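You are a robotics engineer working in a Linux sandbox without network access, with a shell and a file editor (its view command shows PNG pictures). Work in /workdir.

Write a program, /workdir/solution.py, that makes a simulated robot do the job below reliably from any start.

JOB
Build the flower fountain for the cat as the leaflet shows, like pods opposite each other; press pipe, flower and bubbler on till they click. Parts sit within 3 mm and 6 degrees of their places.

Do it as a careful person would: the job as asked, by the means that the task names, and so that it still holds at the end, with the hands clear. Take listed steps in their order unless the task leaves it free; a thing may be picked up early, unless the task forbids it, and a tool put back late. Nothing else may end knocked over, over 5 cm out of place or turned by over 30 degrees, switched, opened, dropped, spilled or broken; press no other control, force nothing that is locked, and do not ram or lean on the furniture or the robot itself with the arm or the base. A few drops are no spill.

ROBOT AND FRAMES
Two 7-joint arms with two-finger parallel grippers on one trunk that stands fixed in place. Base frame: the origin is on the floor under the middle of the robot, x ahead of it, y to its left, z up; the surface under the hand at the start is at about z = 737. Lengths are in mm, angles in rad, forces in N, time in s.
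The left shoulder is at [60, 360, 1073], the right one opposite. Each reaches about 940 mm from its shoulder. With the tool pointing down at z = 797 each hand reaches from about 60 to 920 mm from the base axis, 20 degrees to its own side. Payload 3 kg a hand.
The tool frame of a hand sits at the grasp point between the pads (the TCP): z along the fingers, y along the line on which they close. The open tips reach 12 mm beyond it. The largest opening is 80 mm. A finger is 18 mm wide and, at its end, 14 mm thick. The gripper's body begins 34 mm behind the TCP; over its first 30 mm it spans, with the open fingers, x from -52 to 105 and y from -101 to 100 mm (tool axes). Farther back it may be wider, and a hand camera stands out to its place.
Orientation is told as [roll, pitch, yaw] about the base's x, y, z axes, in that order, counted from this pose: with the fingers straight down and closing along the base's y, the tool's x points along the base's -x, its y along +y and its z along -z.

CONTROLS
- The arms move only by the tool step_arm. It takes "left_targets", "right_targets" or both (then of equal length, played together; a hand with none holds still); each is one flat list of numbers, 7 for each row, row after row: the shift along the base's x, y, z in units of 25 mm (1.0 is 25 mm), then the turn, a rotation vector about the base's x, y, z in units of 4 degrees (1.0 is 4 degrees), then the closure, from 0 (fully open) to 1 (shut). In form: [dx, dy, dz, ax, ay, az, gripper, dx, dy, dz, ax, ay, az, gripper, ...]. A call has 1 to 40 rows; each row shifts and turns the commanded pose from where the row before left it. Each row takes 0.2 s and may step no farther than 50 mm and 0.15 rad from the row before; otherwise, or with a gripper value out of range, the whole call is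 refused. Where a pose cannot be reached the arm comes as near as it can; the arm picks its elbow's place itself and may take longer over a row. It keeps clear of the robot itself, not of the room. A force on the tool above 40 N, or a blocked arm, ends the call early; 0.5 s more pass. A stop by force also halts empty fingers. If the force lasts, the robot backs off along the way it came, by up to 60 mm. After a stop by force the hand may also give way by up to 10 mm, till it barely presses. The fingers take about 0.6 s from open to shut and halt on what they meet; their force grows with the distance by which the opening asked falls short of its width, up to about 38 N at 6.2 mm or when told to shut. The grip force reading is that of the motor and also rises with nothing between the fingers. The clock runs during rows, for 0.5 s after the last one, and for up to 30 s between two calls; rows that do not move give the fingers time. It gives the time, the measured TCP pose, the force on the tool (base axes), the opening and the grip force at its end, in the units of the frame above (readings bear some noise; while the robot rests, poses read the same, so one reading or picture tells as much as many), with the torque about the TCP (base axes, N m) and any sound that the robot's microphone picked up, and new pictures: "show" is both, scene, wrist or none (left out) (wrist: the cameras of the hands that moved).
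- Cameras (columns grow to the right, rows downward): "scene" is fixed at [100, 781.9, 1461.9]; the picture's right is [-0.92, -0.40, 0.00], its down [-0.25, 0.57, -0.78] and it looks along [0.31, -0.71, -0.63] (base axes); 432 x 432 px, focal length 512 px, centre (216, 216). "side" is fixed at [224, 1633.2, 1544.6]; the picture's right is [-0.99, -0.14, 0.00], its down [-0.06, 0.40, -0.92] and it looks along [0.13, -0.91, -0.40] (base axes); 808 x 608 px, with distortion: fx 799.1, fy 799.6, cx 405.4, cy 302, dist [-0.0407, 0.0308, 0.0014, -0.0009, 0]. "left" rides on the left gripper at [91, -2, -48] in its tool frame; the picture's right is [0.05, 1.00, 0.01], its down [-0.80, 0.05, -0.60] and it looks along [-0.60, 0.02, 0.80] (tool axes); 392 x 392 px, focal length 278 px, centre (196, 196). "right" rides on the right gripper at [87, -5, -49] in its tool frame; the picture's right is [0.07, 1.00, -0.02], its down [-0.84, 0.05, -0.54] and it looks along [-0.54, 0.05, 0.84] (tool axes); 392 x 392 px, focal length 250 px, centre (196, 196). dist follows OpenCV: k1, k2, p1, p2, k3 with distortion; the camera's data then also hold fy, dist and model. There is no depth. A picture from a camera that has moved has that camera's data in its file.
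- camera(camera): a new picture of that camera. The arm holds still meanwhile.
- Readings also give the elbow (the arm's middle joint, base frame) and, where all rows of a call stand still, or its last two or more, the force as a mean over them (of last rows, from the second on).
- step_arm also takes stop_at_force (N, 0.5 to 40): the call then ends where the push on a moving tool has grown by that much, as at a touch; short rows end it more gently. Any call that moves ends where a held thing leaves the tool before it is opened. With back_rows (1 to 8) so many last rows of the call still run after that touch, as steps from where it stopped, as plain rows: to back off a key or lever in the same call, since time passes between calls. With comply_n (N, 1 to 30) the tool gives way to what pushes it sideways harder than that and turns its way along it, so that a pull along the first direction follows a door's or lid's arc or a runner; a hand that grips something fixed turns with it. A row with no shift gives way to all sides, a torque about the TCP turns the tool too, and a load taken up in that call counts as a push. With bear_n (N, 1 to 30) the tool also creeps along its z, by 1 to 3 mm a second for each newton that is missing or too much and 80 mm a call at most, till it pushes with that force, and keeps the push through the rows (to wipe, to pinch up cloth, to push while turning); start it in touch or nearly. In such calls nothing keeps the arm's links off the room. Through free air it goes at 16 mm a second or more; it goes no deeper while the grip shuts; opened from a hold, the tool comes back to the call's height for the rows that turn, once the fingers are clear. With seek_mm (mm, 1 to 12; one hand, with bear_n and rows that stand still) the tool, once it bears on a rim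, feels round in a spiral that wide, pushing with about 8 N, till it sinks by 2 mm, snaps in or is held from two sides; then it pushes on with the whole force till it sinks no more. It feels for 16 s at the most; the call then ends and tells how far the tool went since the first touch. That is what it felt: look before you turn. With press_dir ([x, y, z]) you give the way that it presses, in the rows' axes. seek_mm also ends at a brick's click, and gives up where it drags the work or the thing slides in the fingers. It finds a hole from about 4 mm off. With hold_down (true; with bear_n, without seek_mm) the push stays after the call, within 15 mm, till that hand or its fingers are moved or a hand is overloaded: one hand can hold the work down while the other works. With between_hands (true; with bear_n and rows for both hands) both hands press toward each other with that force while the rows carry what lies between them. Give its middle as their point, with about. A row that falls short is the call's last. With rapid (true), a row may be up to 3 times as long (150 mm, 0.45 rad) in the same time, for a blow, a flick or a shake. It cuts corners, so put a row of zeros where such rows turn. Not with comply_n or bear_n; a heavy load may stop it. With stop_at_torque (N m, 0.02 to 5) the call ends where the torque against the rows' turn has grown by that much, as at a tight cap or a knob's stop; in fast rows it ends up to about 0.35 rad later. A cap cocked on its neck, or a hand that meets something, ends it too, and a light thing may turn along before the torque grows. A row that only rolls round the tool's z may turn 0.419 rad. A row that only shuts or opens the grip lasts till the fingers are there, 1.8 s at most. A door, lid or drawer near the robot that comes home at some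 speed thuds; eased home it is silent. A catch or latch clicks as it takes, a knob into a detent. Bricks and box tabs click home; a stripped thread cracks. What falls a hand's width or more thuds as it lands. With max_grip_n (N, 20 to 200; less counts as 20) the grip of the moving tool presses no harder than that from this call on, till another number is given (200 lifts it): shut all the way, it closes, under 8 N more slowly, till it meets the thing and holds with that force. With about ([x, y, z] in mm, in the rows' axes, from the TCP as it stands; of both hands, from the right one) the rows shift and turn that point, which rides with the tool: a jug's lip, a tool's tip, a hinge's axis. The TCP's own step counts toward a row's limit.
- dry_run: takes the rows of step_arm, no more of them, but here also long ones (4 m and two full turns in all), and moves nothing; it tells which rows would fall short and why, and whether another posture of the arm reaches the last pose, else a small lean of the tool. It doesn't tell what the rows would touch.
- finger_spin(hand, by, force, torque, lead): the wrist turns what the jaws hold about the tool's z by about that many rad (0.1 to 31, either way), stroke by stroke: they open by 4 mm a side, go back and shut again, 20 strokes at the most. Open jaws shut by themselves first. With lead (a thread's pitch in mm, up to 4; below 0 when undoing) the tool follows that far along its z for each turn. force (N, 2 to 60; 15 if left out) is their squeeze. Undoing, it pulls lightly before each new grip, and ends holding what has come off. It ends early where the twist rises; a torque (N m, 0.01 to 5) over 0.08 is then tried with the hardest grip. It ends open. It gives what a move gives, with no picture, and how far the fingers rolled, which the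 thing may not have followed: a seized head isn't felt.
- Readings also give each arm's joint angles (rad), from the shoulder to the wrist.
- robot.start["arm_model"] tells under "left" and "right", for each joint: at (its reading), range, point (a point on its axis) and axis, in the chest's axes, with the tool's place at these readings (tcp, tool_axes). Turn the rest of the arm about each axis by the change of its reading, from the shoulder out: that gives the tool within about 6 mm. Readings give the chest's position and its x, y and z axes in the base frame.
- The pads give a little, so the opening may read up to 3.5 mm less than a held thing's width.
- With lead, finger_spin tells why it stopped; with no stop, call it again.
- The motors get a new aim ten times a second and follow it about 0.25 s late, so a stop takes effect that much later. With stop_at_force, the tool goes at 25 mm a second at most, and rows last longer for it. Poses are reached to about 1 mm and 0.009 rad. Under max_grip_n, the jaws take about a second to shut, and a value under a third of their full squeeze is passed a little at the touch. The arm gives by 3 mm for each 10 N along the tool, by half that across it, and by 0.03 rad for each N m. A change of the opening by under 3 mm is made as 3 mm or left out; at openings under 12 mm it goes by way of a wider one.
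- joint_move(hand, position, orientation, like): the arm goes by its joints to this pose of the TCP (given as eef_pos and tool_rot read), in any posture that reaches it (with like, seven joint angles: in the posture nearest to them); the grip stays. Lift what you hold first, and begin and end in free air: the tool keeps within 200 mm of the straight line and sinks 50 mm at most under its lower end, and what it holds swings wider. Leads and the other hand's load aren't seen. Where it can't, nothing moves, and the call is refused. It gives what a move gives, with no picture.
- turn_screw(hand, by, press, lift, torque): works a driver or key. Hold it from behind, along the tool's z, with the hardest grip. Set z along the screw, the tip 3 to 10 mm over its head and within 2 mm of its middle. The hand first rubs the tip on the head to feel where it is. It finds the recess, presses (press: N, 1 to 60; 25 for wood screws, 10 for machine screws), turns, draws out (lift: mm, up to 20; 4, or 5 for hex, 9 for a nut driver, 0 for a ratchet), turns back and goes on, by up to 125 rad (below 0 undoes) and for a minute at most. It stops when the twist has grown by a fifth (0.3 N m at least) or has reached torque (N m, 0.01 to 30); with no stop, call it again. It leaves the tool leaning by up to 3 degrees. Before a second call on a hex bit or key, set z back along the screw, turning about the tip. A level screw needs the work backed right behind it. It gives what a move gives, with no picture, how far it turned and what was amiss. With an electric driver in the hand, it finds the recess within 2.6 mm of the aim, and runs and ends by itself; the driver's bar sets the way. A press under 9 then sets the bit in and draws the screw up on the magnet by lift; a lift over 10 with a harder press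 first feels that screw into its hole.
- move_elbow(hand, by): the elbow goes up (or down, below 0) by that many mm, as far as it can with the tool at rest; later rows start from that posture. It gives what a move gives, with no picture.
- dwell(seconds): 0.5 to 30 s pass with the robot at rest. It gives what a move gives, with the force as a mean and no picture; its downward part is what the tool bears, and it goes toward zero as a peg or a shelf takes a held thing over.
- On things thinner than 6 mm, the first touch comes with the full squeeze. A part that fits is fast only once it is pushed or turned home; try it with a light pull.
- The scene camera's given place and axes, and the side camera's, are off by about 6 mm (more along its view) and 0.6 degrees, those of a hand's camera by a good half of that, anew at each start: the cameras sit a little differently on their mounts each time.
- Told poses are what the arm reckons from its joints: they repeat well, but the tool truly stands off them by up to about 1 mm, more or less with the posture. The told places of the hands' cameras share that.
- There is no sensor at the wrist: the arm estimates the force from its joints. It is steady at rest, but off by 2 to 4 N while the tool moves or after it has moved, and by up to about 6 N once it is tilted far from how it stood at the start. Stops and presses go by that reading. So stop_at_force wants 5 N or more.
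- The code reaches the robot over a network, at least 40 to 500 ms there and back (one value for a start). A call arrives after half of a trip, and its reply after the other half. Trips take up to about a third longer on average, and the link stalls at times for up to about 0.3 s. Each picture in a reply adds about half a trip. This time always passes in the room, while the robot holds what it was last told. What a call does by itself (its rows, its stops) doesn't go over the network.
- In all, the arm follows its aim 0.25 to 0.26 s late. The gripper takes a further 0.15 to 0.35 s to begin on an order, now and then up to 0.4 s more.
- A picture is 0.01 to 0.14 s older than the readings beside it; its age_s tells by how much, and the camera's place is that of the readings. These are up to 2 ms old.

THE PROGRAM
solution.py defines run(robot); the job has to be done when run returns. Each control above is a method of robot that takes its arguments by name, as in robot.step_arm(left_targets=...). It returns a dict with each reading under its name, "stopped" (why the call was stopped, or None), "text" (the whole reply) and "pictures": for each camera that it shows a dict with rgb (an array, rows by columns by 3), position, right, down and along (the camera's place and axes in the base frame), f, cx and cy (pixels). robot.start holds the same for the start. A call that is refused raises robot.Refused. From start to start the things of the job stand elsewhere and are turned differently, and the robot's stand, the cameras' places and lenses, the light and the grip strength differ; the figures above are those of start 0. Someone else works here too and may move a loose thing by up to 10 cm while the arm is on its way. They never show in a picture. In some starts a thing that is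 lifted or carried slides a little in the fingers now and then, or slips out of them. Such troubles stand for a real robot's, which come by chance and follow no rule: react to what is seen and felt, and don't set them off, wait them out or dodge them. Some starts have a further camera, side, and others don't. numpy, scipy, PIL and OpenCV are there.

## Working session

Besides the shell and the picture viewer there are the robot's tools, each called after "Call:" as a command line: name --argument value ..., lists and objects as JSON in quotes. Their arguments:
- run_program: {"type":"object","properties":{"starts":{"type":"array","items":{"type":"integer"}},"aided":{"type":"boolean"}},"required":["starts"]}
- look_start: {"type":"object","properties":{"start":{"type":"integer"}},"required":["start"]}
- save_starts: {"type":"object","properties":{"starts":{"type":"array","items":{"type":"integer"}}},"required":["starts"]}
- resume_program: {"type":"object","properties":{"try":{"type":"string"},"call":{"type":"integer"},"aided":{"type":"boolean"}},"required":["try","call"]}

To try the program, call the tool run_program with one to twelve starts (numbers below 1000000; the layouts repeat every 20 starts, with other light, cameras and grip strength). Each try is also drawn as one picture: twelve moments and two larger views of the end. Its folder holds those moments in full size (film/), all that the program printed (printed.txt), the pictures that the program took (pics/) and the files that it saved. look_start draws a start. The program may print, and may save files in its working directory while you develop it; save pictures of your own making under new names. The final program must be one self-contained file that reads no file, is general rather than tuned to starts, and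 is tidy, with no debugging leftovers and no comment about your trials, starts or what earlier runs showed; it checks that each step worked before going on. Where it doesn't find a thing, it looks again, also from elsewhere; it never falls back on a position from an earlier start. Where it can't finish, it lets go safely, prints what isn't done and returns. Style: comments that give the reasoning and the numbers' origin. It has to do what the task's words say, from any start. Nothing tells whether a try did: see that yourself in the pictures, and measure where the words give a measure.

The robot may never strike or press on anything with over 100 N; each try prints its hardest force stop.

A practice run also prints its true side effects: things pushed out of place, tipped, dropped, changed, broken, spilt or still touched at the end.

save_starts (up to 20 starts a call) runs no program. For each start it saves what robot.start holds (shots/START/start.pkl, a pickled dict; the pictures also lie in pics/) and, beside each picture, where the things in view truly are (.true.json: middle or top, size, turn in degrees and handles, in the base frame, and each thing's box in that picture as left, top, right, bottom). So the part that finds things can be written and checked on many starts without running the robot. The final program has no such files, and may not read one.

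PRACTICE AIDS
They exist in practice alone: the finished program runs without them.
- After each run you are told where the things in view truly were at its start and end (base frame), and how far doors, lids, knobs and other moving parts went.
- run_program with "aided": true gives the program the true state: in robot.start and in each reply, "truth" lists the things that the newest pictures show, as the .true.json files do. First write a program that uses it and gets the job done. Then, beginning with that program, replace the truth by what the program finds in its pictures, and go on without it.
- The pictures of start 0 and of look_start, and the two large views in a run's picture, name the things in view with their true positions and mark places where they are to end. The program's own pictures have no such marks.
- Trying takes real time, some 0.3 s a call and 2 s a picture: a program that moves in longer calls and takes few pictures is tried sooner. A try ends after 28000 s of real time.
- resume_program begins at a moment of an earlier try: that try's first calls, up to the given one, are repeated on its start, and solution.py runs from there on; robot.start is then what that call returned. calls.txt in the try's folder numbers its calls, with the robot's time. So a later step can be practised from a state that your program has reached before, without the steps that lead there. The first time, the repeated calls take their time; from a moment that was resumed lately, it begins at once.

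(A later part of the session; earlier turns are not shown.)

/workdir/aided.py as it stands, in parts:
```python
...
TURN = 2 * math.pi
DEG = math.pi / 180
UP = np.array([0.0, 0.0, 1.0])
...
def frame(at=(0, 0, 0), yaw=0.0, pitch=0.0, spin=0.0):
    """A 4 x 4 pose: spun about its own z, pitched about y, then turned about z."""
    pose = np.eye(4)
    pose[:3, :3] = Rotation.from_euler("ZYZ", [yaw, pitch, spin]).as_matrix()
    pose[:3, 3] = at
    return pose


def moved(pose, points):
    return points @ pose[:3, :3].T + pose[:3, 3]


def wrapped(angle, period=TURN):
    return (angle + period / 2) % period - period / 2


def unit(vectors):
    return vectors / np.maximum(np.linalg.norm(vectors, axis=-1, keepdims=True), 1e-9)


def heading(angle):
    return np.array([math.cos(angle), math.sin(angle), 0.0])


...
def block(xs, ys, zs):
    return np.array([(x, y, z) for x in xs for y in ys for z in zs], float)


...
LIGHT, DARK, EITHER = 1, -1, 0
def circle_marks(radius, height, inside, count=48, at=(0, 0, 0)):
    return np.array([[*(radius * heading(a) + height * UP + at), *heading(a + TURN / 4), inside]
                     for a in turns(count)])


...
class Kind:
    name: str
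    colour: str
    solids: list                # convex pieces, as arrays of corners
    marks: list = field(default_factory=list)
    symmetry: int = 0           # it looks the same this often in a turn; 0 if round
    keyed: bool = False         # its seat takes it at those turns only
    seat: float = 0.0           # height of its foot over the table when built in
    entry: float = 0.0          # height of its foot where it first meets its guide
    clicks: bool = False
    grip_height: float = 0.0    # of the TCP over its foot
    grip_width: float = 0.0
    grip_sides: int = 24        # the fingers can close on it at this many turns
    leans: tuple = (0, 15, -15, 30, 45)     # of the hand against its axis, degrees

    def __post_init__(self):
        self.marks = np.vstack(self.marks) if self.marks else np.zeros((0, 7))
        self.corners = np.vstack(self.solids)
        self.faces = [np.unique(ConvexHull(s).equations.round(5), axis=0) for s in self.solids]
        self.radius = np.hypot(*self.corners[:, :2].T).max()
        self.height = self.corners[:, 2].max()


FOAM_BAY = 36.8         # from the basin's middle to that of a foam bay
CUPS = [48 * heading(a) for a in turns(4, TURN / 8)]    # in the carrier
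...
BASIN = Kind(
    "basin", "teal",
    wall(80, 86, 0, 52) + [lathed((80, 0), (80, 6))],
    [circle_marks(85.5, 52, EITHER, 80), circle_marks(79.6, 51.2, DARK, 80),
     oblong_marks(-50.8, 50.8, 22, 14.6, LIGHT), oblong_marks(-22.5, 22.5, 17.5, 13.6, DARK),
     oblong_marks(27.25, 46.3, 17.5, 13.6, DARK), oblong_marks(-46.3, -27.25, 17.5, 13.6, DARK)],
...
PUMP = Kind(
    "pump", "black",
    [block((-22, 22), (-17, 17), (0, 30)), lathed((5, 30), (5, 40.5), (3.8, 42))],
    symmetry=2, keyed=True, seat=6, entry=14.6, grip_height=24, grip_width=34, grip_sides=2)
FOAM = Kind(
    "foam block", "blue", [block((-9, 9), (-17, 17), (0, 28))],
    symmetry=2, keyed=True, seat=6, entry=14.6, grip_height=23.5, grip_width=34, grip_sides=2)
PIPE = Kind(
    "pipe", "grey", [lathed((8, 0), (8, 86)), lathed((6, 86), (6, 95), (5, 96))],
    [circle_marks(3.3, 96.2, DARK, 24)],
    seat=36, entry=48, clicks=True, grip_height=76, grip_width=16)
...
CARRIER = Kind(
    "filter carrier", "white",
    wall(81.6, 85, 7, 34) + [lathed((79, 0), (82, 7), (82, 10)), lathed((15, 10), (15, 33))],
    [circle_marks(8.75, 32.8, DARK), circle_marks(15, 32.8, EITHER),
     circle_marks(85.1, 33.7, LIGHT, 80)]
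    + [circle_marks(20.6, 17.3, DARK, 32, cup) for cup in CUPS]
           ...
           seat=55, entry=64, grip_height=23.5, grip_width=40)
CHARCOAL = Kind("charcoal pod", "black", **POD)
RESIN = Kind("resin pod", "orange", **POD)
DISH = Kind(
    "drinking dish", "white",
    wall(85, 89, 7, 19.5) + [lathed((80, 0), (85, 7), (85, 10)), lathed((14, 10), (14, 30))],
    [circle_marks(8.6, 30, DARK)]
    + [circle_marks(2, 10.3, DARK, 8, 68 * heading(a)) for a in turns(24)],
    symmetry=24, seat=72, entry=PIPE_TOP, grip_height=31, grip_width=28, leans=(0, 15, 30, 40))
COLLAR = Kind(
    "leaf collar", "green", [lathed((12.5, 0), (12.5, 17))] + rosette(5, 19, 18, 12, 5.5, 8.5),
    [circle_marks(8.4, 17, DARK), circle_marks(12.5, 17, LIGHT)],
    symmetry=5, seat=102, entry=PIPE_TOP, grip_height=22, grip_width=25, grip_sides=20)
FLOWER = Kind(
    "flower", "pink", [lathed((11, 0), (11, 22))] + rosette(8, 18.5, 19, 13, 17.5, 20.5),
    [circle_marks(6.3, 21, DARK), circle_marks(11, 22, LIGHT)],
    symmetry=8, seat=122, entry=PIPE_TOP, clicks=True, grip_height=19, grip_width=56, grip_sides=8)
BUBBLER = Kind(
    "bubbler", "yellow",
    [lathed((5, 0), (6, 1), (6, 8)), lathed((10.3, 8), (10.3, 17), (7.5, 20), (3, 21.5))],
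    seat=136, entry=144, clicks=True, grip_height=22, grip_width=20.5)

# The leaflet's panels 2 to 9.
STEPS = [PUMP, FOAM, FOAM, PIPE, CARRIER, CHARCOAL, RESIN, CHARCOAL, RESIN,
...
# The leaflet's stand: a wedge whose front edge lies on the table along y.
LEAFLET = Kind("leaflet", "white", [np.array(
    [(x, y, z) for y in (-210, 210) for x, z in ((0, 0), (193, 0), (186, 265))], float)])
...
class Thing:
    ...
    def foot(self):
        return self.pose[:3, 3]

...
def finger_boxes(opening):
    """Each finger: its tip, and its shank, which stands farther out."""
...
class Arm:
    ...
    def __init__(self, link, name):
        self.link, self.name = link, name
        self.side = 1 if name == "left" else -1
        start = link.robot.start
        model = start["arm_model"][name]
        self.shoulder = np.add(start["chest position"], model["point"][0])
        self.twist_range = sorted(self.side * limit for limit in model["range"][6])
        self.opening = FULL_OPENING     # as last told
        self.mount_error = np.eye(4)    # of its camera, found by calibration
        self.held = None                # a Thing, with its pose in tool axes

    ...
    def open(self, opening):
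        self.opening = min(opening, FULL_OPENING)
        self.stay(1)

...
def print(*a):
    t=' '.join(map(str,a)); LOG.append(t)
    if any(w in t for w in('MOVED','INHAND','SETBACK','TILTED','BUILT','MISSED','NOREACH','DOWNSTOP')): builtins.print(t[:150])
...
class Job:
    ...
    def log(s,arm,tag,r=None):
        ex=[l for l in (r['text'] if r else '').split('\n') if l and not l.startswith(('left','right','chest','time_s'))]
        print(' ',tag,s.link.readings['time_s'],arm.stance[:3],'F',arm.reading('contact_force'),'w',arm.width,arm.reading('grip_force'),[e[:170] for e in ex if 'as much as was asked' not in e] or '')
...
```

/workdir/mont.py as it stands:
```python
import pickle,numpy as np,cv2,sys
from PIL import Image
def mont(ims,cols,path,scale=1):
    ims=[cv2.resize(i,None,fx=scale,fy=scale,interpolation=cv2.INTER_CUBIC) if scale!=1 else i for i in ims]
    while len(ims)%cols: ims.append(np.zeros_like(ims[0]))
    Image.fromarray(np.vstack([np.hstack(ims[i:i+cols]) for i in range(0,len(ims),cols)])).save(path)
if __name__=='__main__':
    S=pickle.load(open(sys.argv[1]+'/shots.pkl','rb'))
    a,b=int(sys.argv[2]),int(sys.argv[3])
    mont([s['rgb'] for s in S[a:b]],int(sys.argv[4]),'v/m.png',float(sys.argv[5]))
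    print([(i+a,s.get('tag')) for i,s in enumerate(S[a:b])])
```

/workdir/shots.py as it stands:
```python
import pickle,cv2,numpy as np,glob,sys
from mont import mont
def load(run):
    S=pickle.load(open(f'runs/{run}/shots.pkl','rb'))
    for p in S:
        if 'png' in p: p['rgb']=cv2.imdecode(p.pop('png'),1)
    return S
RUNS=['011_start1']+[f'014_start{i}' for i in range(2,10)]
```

View /workdir/v/m.png

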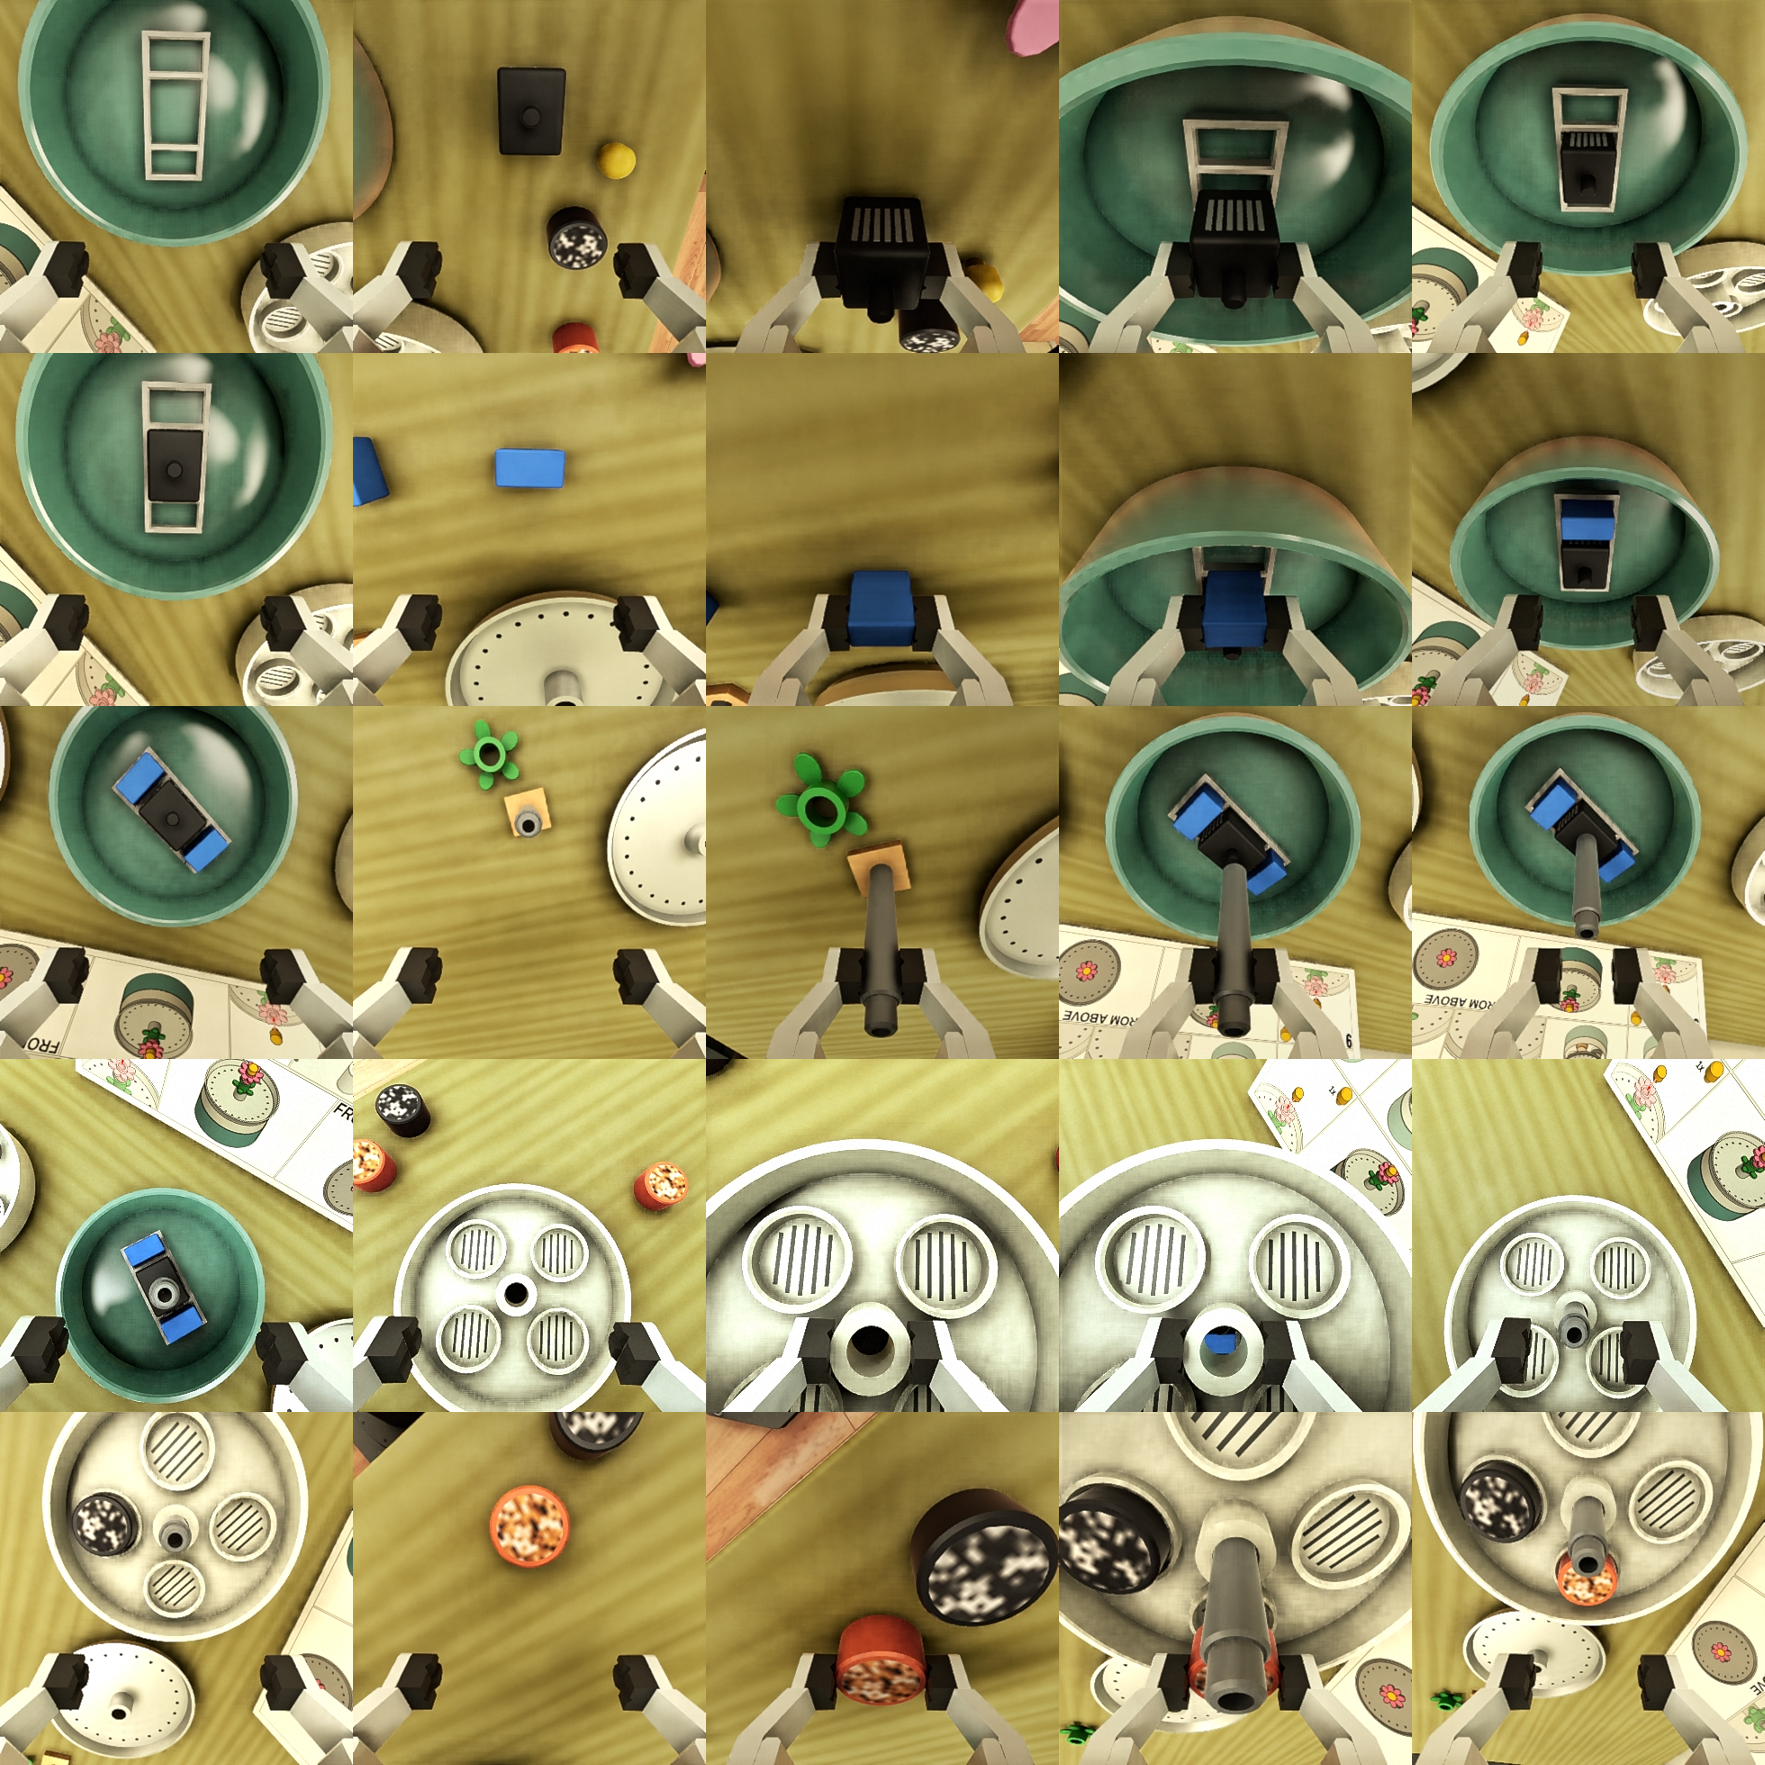

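View /workdir/v/m2.png

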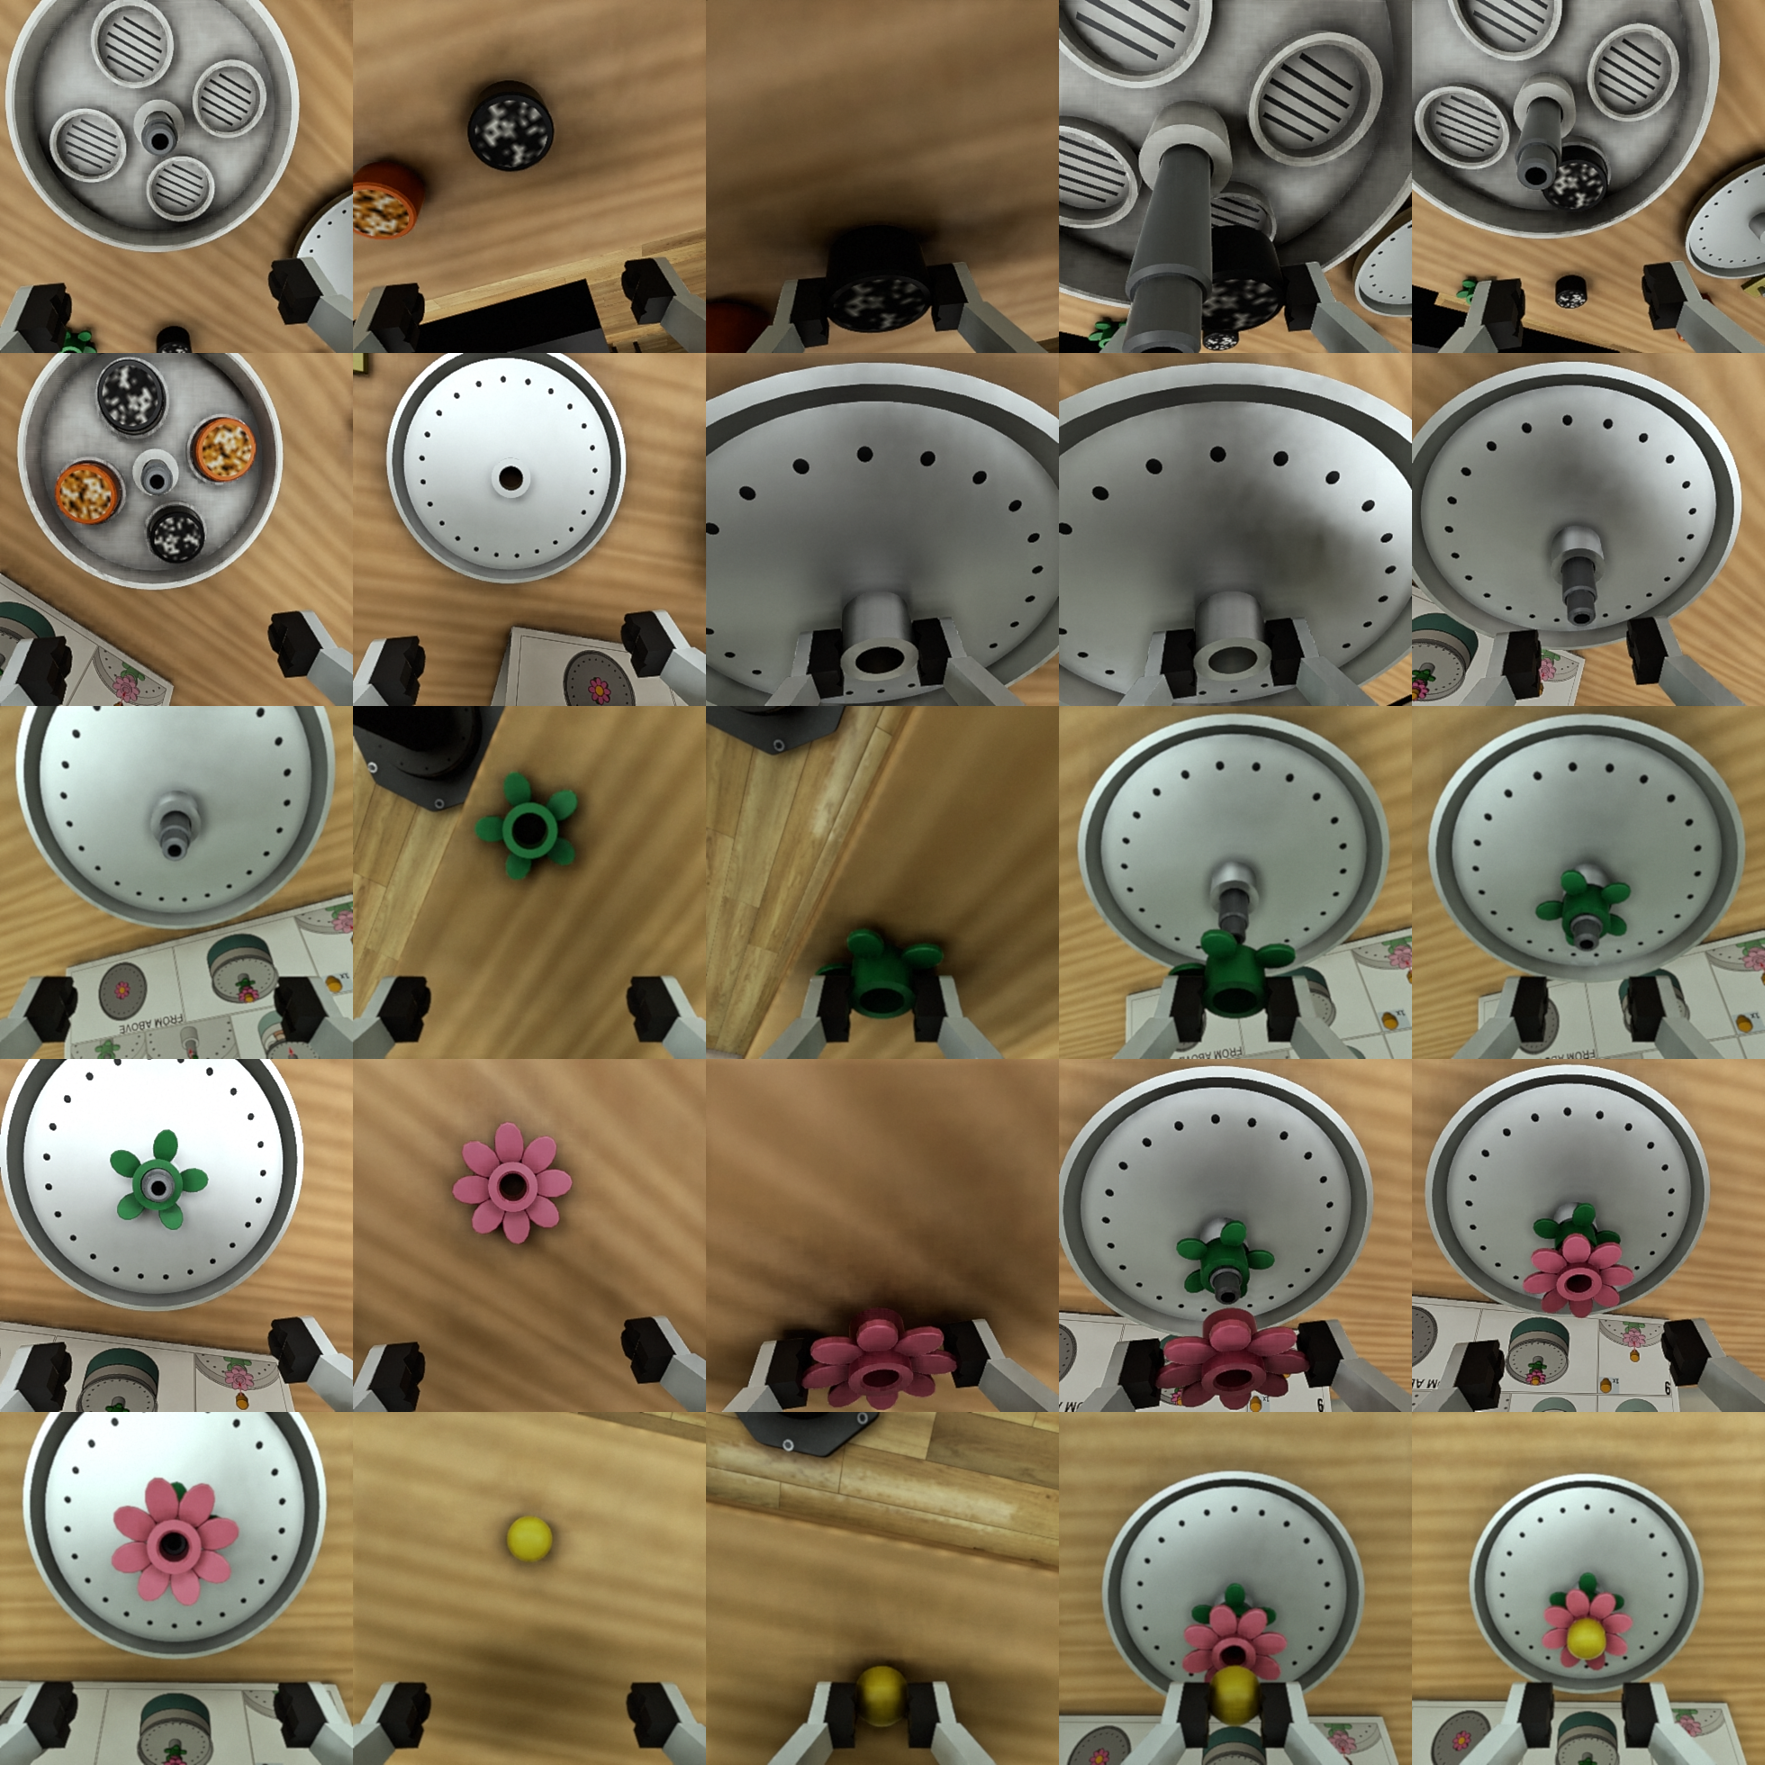

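```bash
cd /workdir
python - <<'E'
p='src/10_parts.py'; s=open(p).read()
s=s.replace("    colour: str\n","    tint: tuple                 # warmth, greenness and lightness against wood; see tints()\n")
for a,b in [('"basin", "teal"','"basin", (-0.8, 0.2, -0.1)'),('"pump", "black"','"pump", (-0.4, -0.1, -1.0)'),('"foam block", "blue"','"foam block", (-1.3, 0.0, -0.3)'),('"pipe", "grey"','"pipe", (-0.35, -0.1, -0.35)'),('"filter carrier", "white"','"filter carrier", WHITE'),('"charcoal pod", "black"','"charcoal pod", (-0.3, -0.1, -0.7)'),('"resin pod", "orange"','"resin pod", (0.6, 0.0, -0.1)'),('"drinking dish", "white"','"drinking dish", WHITE'),('"leaf collar", "green"','"leaf collar", (-0.4, 1.0, -0.6)'),('"flower", "pink"','"flower", (-0.2, -0.75, 0.1)'),('"bubbler", "yellow"','"bubbler", (0.65, 0.65, 0.0)'),('"leaflet", "white"','"leaflet", WHITE')]:
    assert a in s; s=s.replace(a,b)
s=s.replace("FOAM_BAY = 36.8 ","WHITE = (-0.45, -0.15, 0.3)\nFOAM_BAY = 36.8 ")
s=s.replace("[circle_marks(8.6, 30, DARK)]\n","[circle_marks(8.6, 30, DARK), circle_marks(85.7, 19.5, DARK, 80),\n     circle_marks(89, 19.5, LIGHT, 80)]\n")
open(p,'w').write(s)
E
cat > src/20_vision.py <<'E'
# ------------------------------------------------------------------ vision
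# Colour only proposes places. A thing counts as seen, and is measured, where the
# edges of its model fall on edges in the pictures.

def tints(rgb):
    """Warmth, greenness and lightness. They are logarithms, so that a difference
    between two places depends neither on the exposure nor on a colour cast."""
    return np.log(np.maximum(rgb, 0) + 10) @ np.float32([[1, 0, -1], [-1, 2, -1], [1 / 3] * 3]).T


def hidden(points, eye, things):
    """Which of the points have one of the things between them and the eye."""
    rays = unit(eye - points)
    result = np.zeros(len(points), bool)
    for thing in things:
        passing = np.linalg.norm(np.cross(thing.middle - points, rays), axis=1)
        if not (passing < math.hypot(thing.kind.radius, thing.kind.height / 2)).any():
            continue
        starts, ways = moved(np.linalg.inv(thing.pose), points), rays @ thing.pose[:3, :3]
        for faces in thing.kind.faces:
            rates = ways @ faces[:, :3].T + 1e-9
            crossings = -(starts @ faces[:, :3].T + faces[:, 3] + 0.6) / rates    # grazing is free
            enters = np.where(rates < 0, crossings, 0).max(1)
            result |= np.where(rates > 0, crossings, np.inf).min(1) > np.maximum(enters, 2)
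    return result


class View:
    """A picture of a hand's camera."""

    def __init__(self, picture, arm):
        self.arm = arm
        self.told = np.eye(4)
        self.told[:3] = np.transpose([picture[key] for key in ("right", "down", "along", "position")])
        self.focal = picture["f"]
        self.centre = np.array([picture["cx"], picture["cy"]]) - 0.5
        self.rgb = cv2.GaussianBlur(np.float32(picture["rgb"]), (0, 0), 0.6)
        self.size = np.array(self.rgb.shape[1::-1])
        solids = [block(*box) for box in finger_boxes(arm.width)]
        solids = [solid + 2.5 * np.sign(solid - solid.mean(0)) for solid in solids]
        self.fingers = Thing(Kind("fingers", WHITE, solids), arm.pose)

    @property
    def pose(self):
        return self.told @ self.arm.mount_error

    @property
    def eye(self):
        return self.pose[:3, 3]

    def pixels(self, points):
        pose = self.pose
        local = (points - pose[:3, 3]) @ pose[:3, :3]
        return self.centre + self.focal * local[..., :2] / np.maximum(local[..., 2:], 5)

    def frames(self, points):
        pixels = self.pixels(points)
        return ((pixels > 4) & (pixels < self.size - 5)).all(-1)

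    def mask(self, things):
        mask = np.zeros(self.size[::-1], np.uint8)
        for solid in (solid for thing in things for solid in thing.solids):
            outline = cv2.convexHull(np.int32(self.pixels(solid) * 8))
            cv2.fillConvexPoly(mask, outline, 1, shift=3)
        return mask

    def outline(self, thing):
        """Points 2.5 px apart on the thing's silhouette, and its direction there."""
        points, ways = [], []
        for solid in thing.solids:
            pixels = np.float32(self.pixels(solid))
            order = cv2.convexHull(pixels, clockwise=True, returnPoints=False).ravel()
            order = np.append(order, order[0])
            run = np.append(0, np.cumsum(np.linalg.norm(np.diff(pixels[order], axis=0), axis=1)))
            stations = np.arange(1, run[-1], max(2.5, run[-1] / 300))
            points.append(np.transpose([np.interp(stations, run, c) for c in solid[order].T]))
            ways.append(unit(np.diff(solid[order], axis=0))[np.searchsorted(run, stations) - 1])
        points, ways = np.vstack(points), np.vstack(ways)
        beside = np.clip(self.pixels(points) + 2 * self.normals(points, ways), 0, self.size - 1)
        columns, rows = np.round(beside).astype(int).T
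        outer = self.mask([thing])[rows, columns] == 0
        return points[outer], ways[outer]

    def normals(self, points, ways):
        """Outward normals, in the picture, of edges that run anticlockwise."""
        return unit(self.pixels(points + 0.1 * ways) - self.pixels(points))[:, ::-1] * [-1, 1]

    def edges(self, thing, others):
        """The thing's visible edges: points, normals, and the step in tint from outside to inside."""
        kind = thing.kind
        marks = kind.marks[moved(np.linalg.inv(thing.pose), self.eye)[2] > kind.marks[:, 2] + 15]
        points, ways = moved(thing.pose, marks[:, :3]), marks[:, 3:6] @ thing.pose[:3, :3].T
        steps = marks[:, 6:] * UP
        if kind not in BOWLS:
            outline, along = self.outline(thing)
            points, ways = np.vstack([points, outline]), np.vstack([ways, along])
            steps = np.vstack([steps, np.tile(unit(np.array(kind.tint)), (len(outline), 1))])
        seen = self.frames(points)
        seen[seen] = ~hidden(points[seen], self.eye, [thing, self.fingers, *others])
        return points[seen], self.normals(points, ways)[seen], steps[seen]

    def contrast(self, pixels, normals, steps):
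        """Across the edge at each pixel (a row of them for each normal): the difference in
        colour, and a grade from 0 to 1 for how clear it is and how like the expected step."""
        inside, outside = (
            cv2.remap(self.rgb, np.float32(pixels + side * normals[:, None]), None,
                      cv2.INTER_CUBIC, borderMode=cv2.BORDER_REPLICATE) for side in (-0.8, 0.8))
        difference = np.linalg.norm(inside - outside, axis=-1)
        relative = (difference / (np.linalg.norm(inside + outside, axis=-1) / 2 + 40)) ** 2
        alike = np.einsum("ijk,ik->ij", unit(tints(inside) - tints(outside)), steps)
        alike[~steps.any(1)] = 1
        # The wood's grain stays under about 5 %.
        return difference, relative / (relative + 0.06 ** 2) * np.clip(0.6 + alike, 0.25, 1)

    def nearest_edges(self, pixels, normals, steps, reach):
        """For each pixel, how far out along its normal the best edge lies, and that edge's grade."""
        offsets = np.arange(-reach - 0.5, reach + 0.6, 0.5)
        difference, grade = self.contrast(
            pixels[:, None] + offsets[:, None] * normals[:, None], normals, steps)
        before, here, after = difference[:, :-2], difference[:, 1:-1], difference[:, 2:]
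        grade = grade[:, 1:-1] * (here >= before) * (here > after)
        peaks = offsets[1:-1] + 0.25 * (after - before) / np.maximum(2 * here - before - after, 1e-3)
        merit = grade ** 2 * np.sqrt(here) * np.exp(-0.5 * (offsets[1:-1] / reach) ** 2)
        best = np.arange(len(pixels)), merit.argmax(1)
        return np.clip(peaks[best], -reach, reach), grade[best]


def nudge(change, axes=np.eye(4)):
    """A small motion: a shift and a rotation vector, both in the given axes."""
    motion = frame(change[:3])
    motion[:3, :3] = Rotation.from_rotvec(change[3:]).as_matrix()
    return axes @ motion @ np.linalg.inv(axes)


class Match:
    """Where one picture has the edges of a thing's model."""

    def __init__(self, view, thing, others, reach):
        self.view = view
        self.points, self.normals, steps = view.edges(thing, others)
        pixels = view.pixels(self.points)
        self.offsets = self.grades = np.zeros(0)
        if len(pixels):
            self.offsets, self.grades = view.nearest_edges(pixels, self.normals, steps, reach)
        self.found = pixels + self.offsets[:, None] * self.normals

    def misses(self, motion):
        """Of the moved model, in px. Large ones are shrunk: they are other things' edges."""
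        misses = ((self.view.pixels(moved(motion, self.points)) - self.found) * self.normals).sum(1)
        return self.grades * misses / (1 + (misses / 0.5) ** 2) ** 0.3


def support(views, thing, others=()):
    """The share of the thing's edges that the pictures show; 0 if too little of it is in view."""
    matches = [Match(view, thing, others, 1.5) for view in views]
    grades = np.hstack([[]] + [m.grades / (1 + (m.offsets / 1.3) ** 4) for m in matches])
    return float(grades.sum() / max(len(grades), 20))


def fitted(views, thing, spread, others=(), axes=None, reaches=(4, 2.5, 1.5)):
    """The thing, moved till its edges fit. spread: the doubt in each part of a nudge, 0 if fixed."""
    axes = frame(thing.middle) if axes is None else axes
    freedoms = np.diag(spread)[np.flatnonzero(spread)]
    start, change = thing.pose, np.zeros(len(freedoms))
    for reach in reaches:
        matches = [Match(view, thing, others, reach) for view in views]
        undo = start @ np.linalg.inv(thing.pose)

        def misses(trial):
            motion = nudge(trial @ freedoms, axes) @ undo
            return np.hstack([trial] + [match.misses(motion) for match in matches])

        change = least_squares(misses, change, method="lm", xtol=1e-3, ftol=1e-4).x
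        thing = Thing(thing.kind, nudge(change @ freedoms, axes) @ start)
    return thing


def scanned(views, poses, shifts, others=()):
    """Of these poses of a thing, each tried at all these shifts, the one that fits best."""
    best, best_score = poses[0], 0
    for thing in poses:
        total, count = 0, 20
        for view in views:
            points, normals, steps = (a[::len(a) // 90 + 1] for a in view.edges(thing, others))
            if len(points):
                total += view.contrast(view.pixels(points[:, None] + shifts), normals, steps)[1].sum(0)
                count += len(points)
        if np.max(total) / count > best_score:
            best_score = np.max(total) / count
            best = Thing(thing.kind, frame(shifts[np.argmax(total)]) @ thing.pose)
    return best


def spun(thing, step=3.0):
    """The thing at every turn about the vertical that looks different, that many mm apart."""
    period = TURN if thing.tilt > 0.1 else TURN / thing.kind.symmetry if thing.kind.symmetry else 0
    size = np.linalg.norm((thing.corners - thing.middle)[:, :2], axis=1).max()
    angles = np.linspace(0, period, max(1, math.ceil(period * min(size, 60) / step)), endpoint=False)
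    return [Thing(thing.kind, nudge([0, 0, 0, 0, 0, wrapped(a, period or TURN)], frame(thing.middle))
                  @ thing.pose) for a in angles]


def located(views, thing, within, others=(), doubt_z=0.0):
    """The thing as the pictures have it, up to that far from where it is thought to be."""
    step = max(1.0, within / 7)
    steps = np.arange(-within, within + step / 2, step)
    thing = scanned(views, spun(thing), block(steps, steps, (0,)), others)
    turning = 0.2 if thing.kind.symmetry or thing.tilt > 0.1 else 0
    return fitted(views, thing, (5, 5, doubt_z, 0, 0, turning), others)


def best_views(views, thing, others=(), count=3):
    """The pictures that show most of the thing, the nearest first."""
    corners = thing.corners[::len(thing.corners) // 40 + 1]

    def share(view):
        return np.mean(view.frames(corners) & ~hidden(corners, view.eye, [view.fingers, *others]))

    ranked = [(share(view) - math.dist(view.eye, thing.middle) / 2000, view) for view in views]
    return [view for merit, view in sorted(ranked, key=lambda r: -r[0])[:count] if merit > 0.2]


class Chart:
    """Several pictures laid over each other on level planes, to find a colour in."""
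    CELL = 2.5
    XS, YS = np.arange(200, 1100, CELL), np.arange(-800, 800, CELL)

    def __init__(self, views, covered=()):
        self.views = views
        self.layers = []
        for view in views:
            free = 1 - cv2.dilate(view.mask([view.fingers, *covered]), np.ones((5, 5)))
            self.layers.append(np.dstack([tints(view.rgb) * free[..., None], np.float32(free)]))

    def plane(self, offset):
        """Sums of the tints, and the number of pictures, at that offset from each cell."""
        corners = np.float32([(0, 0), (40, 0), (40, 40), (0, 40)])
        total = 0
        for view, layer in zip(self.views, self.layers):
            ahead = view.eye + view.pose[:3, 2] * (offset[2] - view.eye[2]) / view.pose[2, 2]
            cells = np.float32(corners + (ahead[:2] - [self.XS[0], self.YS[0]]) // self.CELL)
            points = np.c_[cells * self.CELL + [self.XS[0], self.YS[0]], np.zeros(4)] + offset
            warp = cv2.getPerspectiveTransform(np.float32(view.pixels(points)), cells)
            total = total + cv2.warpPerspective(layer, warp, (len(self.XS), len(self.YS)))
        return total

    @staticmethod
    def likeness(plane, inner, outer, tint):
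        """About 1 where the inner stencil differs from the outer one by that tint."""
        sums = [cv2.filter2D(plane, -1, np.float32(stencil) / stencil.sum()) for stencil in (inner, outer)]
        inside, outside = (s[..., :3] / np.maximum(s[..., 3:], 1e-3) for s in sums)
        step = (inside - outside) / np.linalg.norm(tint)
        along = step @ unit(np.array(tint))
        across = np.sqrt(np.maximum((step ** 2).sum(-1) - along ** 2, 0))
        likeness = (along - 0.7 * across) / np.sqrt(np.maximum(along, 1))
        return likeness * (np.minimum(sums[0][..., 3], sums[1][..., 3]) > 0.6)

    def proposals(self, thing, count):
        """The thing, which is given at x = y = 0, at the places where its colour stands out most."""
        kind = thing.kind
        beads = max(1, round(kind.height / kind.radius / 2))        # the pipe is a string of them
        plane = sum(self.plane(moved(thing.pose, UP * kind.height * (i + 0.5) / beads))
                    for i in range(beads)) / beads
        steps = np.arange(-math.ceil(kind.radius / self.CELL) - 4, math.ceil(kind.radius / self.CELL) + 5)
        radii = np.hypot(*np.meshgrid(steps, steps)) * self.CELL
        likeness = self.likeness(plane, radii < 0.7 * kind.radius,
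                                 abs(radii - kind.radius - 6) < 4, kind.tint)
        for _ in range(count):
            _, peak, _, (column, row) = cv2.minMaxLoc(likeness)
            if peak < 0.15:
                return
            cv2.circle(likeness, (column, row), round(max(kind.radius, 12) / self.CELL), 0, -1)
            yield Thing(kind, frame((self.XS[column], self.YS[row], 0)) @ thing.pose), peak

    def leaflet(self, table):
        """The leaflet's stand, by its white front edge and the two corners of that."""
        plane = self.plane(UP * table)[::2, ::2]
        steps = np.arange(-50, 51) * 2 * self.CELL
        x, y = np.meshgrid(steps, steps)
        trials = []
        for yaw in np.arange(-45, 46, 2.5) * DEG:       # it faces the robot, to be read
            ahead, aside = x * math.cos(yaw) + y * math.sin(yaw), abs(y * math.cos(yaw) - x * math.sin(yaw))
            inner = (abs(ahead - 15) < 13) & (aside < 208)
            outer = (abs(ahead + 12) < 10) & (aside < 208) | (abs(ahead - 10) < 15) & (abs(aside - 232) < 17)
            _, peak, _, (column, row) = cv2.minMaxLoc(self.likeness(plane, inner, outer, (-0.45, -0.15, 0.1)))
            trials.append((peak, frame((self.XS[2 * column], self.YS[2 * row], table), yaw)))
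        thing = Thing(LEAFLET, max(trials, key=lambda trial: trial[0])[1])
        shifts = block(np.arange(-8, 9, 2), np.arange(-40, 41, 2), (0,)) @ thing.pose[:3, :3].T
        poses = [Thing(LEAFLET, thing.pose @ frame(yaw=a * DEG)) for a in np.arange(-2, 2.1, 0.5)]
        return fitted(self.views, scanned(self.views, poses, shifts), (9, 9, 0, 0, 0, 0.1))


def calibrate(arm, views, bowls):
    """Finds how the arm's camera truly sits, and the table's height, from pictures of the
    bowls taken with the hand turned and leant in many ways. Returns the bowls as measured."""
    mount_doubt = np.array([3, 3, 5, 0.4 * DEG, 0.4 * DEG, 0.4 * DEG])      # as the robot's data say
    mount = np.zeros(6)
    for reach in (9, 6, 4, 2.5, 1.5, 1.5):
        matches = [[Match(view, bowl, [b for b in bowls if b is not bowl], reach) for view in views]
                   for bowl in bowls]

        def motions(trial):
            return [nudge([x, y, trial[6], 0, 0, turn * DEG], frame(bowl.foot))
                    for bowl, (x, y, turn) in zip(bowls, trial[7:].reshape(-1, 3))]

        def misses(trial):
            arm.mount_error = nudge(trial[:6] * mount_doubt)
            return np.hstack([2 * trial[:6], 0.1 * trial[6:]] + [
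                match.misses(motion) for motion, row in zip(motions(trial), matches)
                for match in row if len(match.points)])

        best = least_squares(misses, np.r_[mount, np.zeros(1 + 3 * len(bowls))], ftol=1e-4).x
        mount = best[:6]
        arm.mount_error = nudge(mount * mount_doubt)
        bowls = [Thing(bowl.kind, motion @ bowl.pose) for bowl, motion in zip(bowls, motions(best))]
    return bowls


E
python - <<'E'
p='/workdir/src/10_parts.py'; s=open(p).read()
s=s.replace("# The leaflet's panels 2 to 9.","BOWLS = (BASIN, CARRIER, DISH)      # large, and known by their marks alone\n# The leaflet's panels 2 to 9.")
open(p,'w').write(s)
E
cat > vt.py <<'E'
"""offline harness for the vision"""
import time,sys,pickle
exec(''.join(open(f'src/{n}.py').read() for n in('10_parts','20_vision','30_arm')))
from shots import load,RUNS
from mont import mont
np.set_printoptions(precision=2,suppress=True,linewidth=200)
NAMES={'fountain pump':PUMP,'pump foam block':FOAM,'riser pipe':PIPE,'filter carrier':CARRIER,'charcoal pod':CHARCOAL,'resin pod':RESIN,'drinking dish':DISH,'leaf collar':COLLAR,'flower spout':FLOWER,'spout bubbler':BUBBLER,'fountain basin':BASIN,'fountain leaflet':LEAFLET}
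KINDS={k.name:k for k in NAMES.values()}
def from_truth(t):
    k=NAMES[t['name']]; yaw=t['yaw']*DEG; p=np.array([*t['centre'][:2],t['foot_top_z'][0]])
    if k is LEAFLET: yaw+=TURN/4; p=p-96.5*heading(yaw)
    if k is COLLAR: p=p-2.4*heading(yaw)
    return Thing(k,frame(p,yaw))
class FA:
    def __init__(s): s.mount_error=np.eye(4)
def view(p,arms):
    a=arms[p['hand']]; a.width=p['w']; a.pose=p['tool']; v=View(p,a); v.p=p; return v
def world(S): return [from_truth(t) for t in {(t['name'],tuple(t['centre'])):t for p in S for t in p['truth']}.values()]
def err(t,W):
    C=[w for w in W if w.kind is t.kind]
    if not C: return np.full(4,np.nan)
    w=min(C,key=lambda w:math.dist(w.foot,t.foot))
    return np.r_[t.foot-w.foot,wrapped(t.yaw-w.yaw,TURN/(t.kind.symmetry or 1))/DEG*(t.kind.symmetry>0 or t.kind is LEAFLET)]
def draw(v,things,others=(),scale=3,crop=None):
    im=cv2.resize(v.p['rgb'],None,fx=scale,fy=scale,interpolation=cv2.INTER_CUBIC)
    for t in things:
        m=Match(v,t,[o for o in others if o is not t],1.5)
        for q,o,g in zip(v.pixels(m.points),m.offsets,m.grades):
            cv2.circle(im,tuple(((q+.5)*scale-.5).round().astype(int)),1,(0,255,0) if g/(1+(o/1.3)**4)>.5 else (255,0,0),-1)
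    if crop:
        c=(v.pixels(things[0].middle)+.5)*scale; im=cv2.getRectSubPix(im,(crop,crop),tuple(map(float,c.round())))
    return im
E
cat > t_vis1.py <<'E'
from vt import *
for r in RUNS if len(sys.argv)<2 else sys.argv[1:]:
    S=load(r); arms=dict(left=FA(),right=FA()); t0=time.time()
    V=[view(p,arms) for p in S if p['tag']=='survey']; W=world([p for p in S if p['tag'] in('survey','cal')])
    L=Chart(V).leaflet(737); print(r,'table',W[0].foot[2],'leaflet',err(L,W),'%.2f'%support(V,L),'%.1fs'%(time.time()-t0))
    ch=Chart(V,[L])
    for k in BOWLS:
        for t,pk in ch.proposals(Thing(k,frame(UP*737)),3):
            e0=err(t,W); vs=best_views(V,t,[L],1)
            if vs: t=located(vs,t,14,[L],10); print('  ',k.name,'%.2f'%pk,e0[:2],err(t,W),'%.2f'%support(vs,t,[L]))
    print('%.1fs'%(time.time()-t0))
E
python t_vis1.py 011_start1 014_start2 014_start3 014_start4
```

```text
011_start1 table 747.0 leaflet [278.73 684.53 -10.     0.15] 0.34 0.8s
   basin 0.44 [ -8.5 -42. ] [ -2.95 -28.81  -8.72  30.74] 0.25
   basin 0.41 [31.5 35.5] [ 16.35  19.18 -13.63  -0.16] 0.40
   basin 0.17 [241.5 -87. ] [231.05 -98.42  -9.49  -0.02] 0.24
   filter carrier 1.00 [-62.5 213. ] [-72.57 220.18 -13.35   3.04] 0.33
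   filter carrier 0.94 [-5.  3.] [-2.37  5.68  3.01 -0.76] 0.95
   filter carrier 0.85 [-102.5  450.5] [-102.72  439.69   -6.07   -9.35] 0.16
   drinking dish 1.04 [  22.5 -205. ] [  25.63 -200.32  -14.28   -6.26] 0.25
   drinking dish 1.01 [  95. -420.] [  92.44 -419.85   -2.22    2.06] 0.47
   drinking dish 0.88 [12.5 25. ] [  9.71  10.37 -10.66   0.22] 0.31
2.4sTraceback (most recent call last):
  File "/workdir/t_vis1.py", line 4, in <module>
    V=[view(p,arms) for p in S if p['tag']=='survey']; W=world([p for p in S if p['tag'] in('survey','cal')])
                                                         ~~~~~^^^^^^^^^^^^^^^^^^^^^^^^^^^^^^^^^^^^^^^^^^^^^^^
  File "/workdir/vt.py", line 18, in world
    def world(S): return [from_truth(t) for t in {(t['name'],tuple(t['centre'])):t for p in S for t in p['truth']}.values()]
                          ~~~~~~~~~~^^^
  File "/workdir/vt.py", line 10, in from_truth
    k=NAMES[t['name']]; yaw=t['yaw']*DEG; p=np.array([*t['centre'][:2],t['foot_top_z'][0]])
      ~~~~~^^^^^^^^^^^
KeyError: 'green toothbrush handle'
```

```bash
cd /workdir && sed -i "s/for t in p\['truth'\]}.values()\]/for t in p['truth'] if t['name'] in NAMES}.values()]/" vt.py && python - <<'E'
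from vt import *
ims=[]
for r in RUNS[:6]:
    S=load(r); arms=dict(left=FA(),right=FA())
    print({(t['name'],tuple(t['centre'])) for p in S for t in p['truth'] if t['name'] not in NAMES})
    V=[view(p,arms) for p in S if p['tag']=='survey']
    ch=Chart(V)
    for v,l in zip(V,ch.layers): l[...,:3]=v.rgb*l[...,3:]
    P=ch.plane(UP*737); ims.append(np.uint8(np.clip(P[...,:3]/np.maximum(P[...,3:],.01),0,255))[::-1,::-1].transpose(1,0,2))
mont(ims,2,'v/m.png')
E
```

```text
set()
{('green toothbrush handle', (550.0, -992.0, 815.0))}
set()
set()
set()
set()
```

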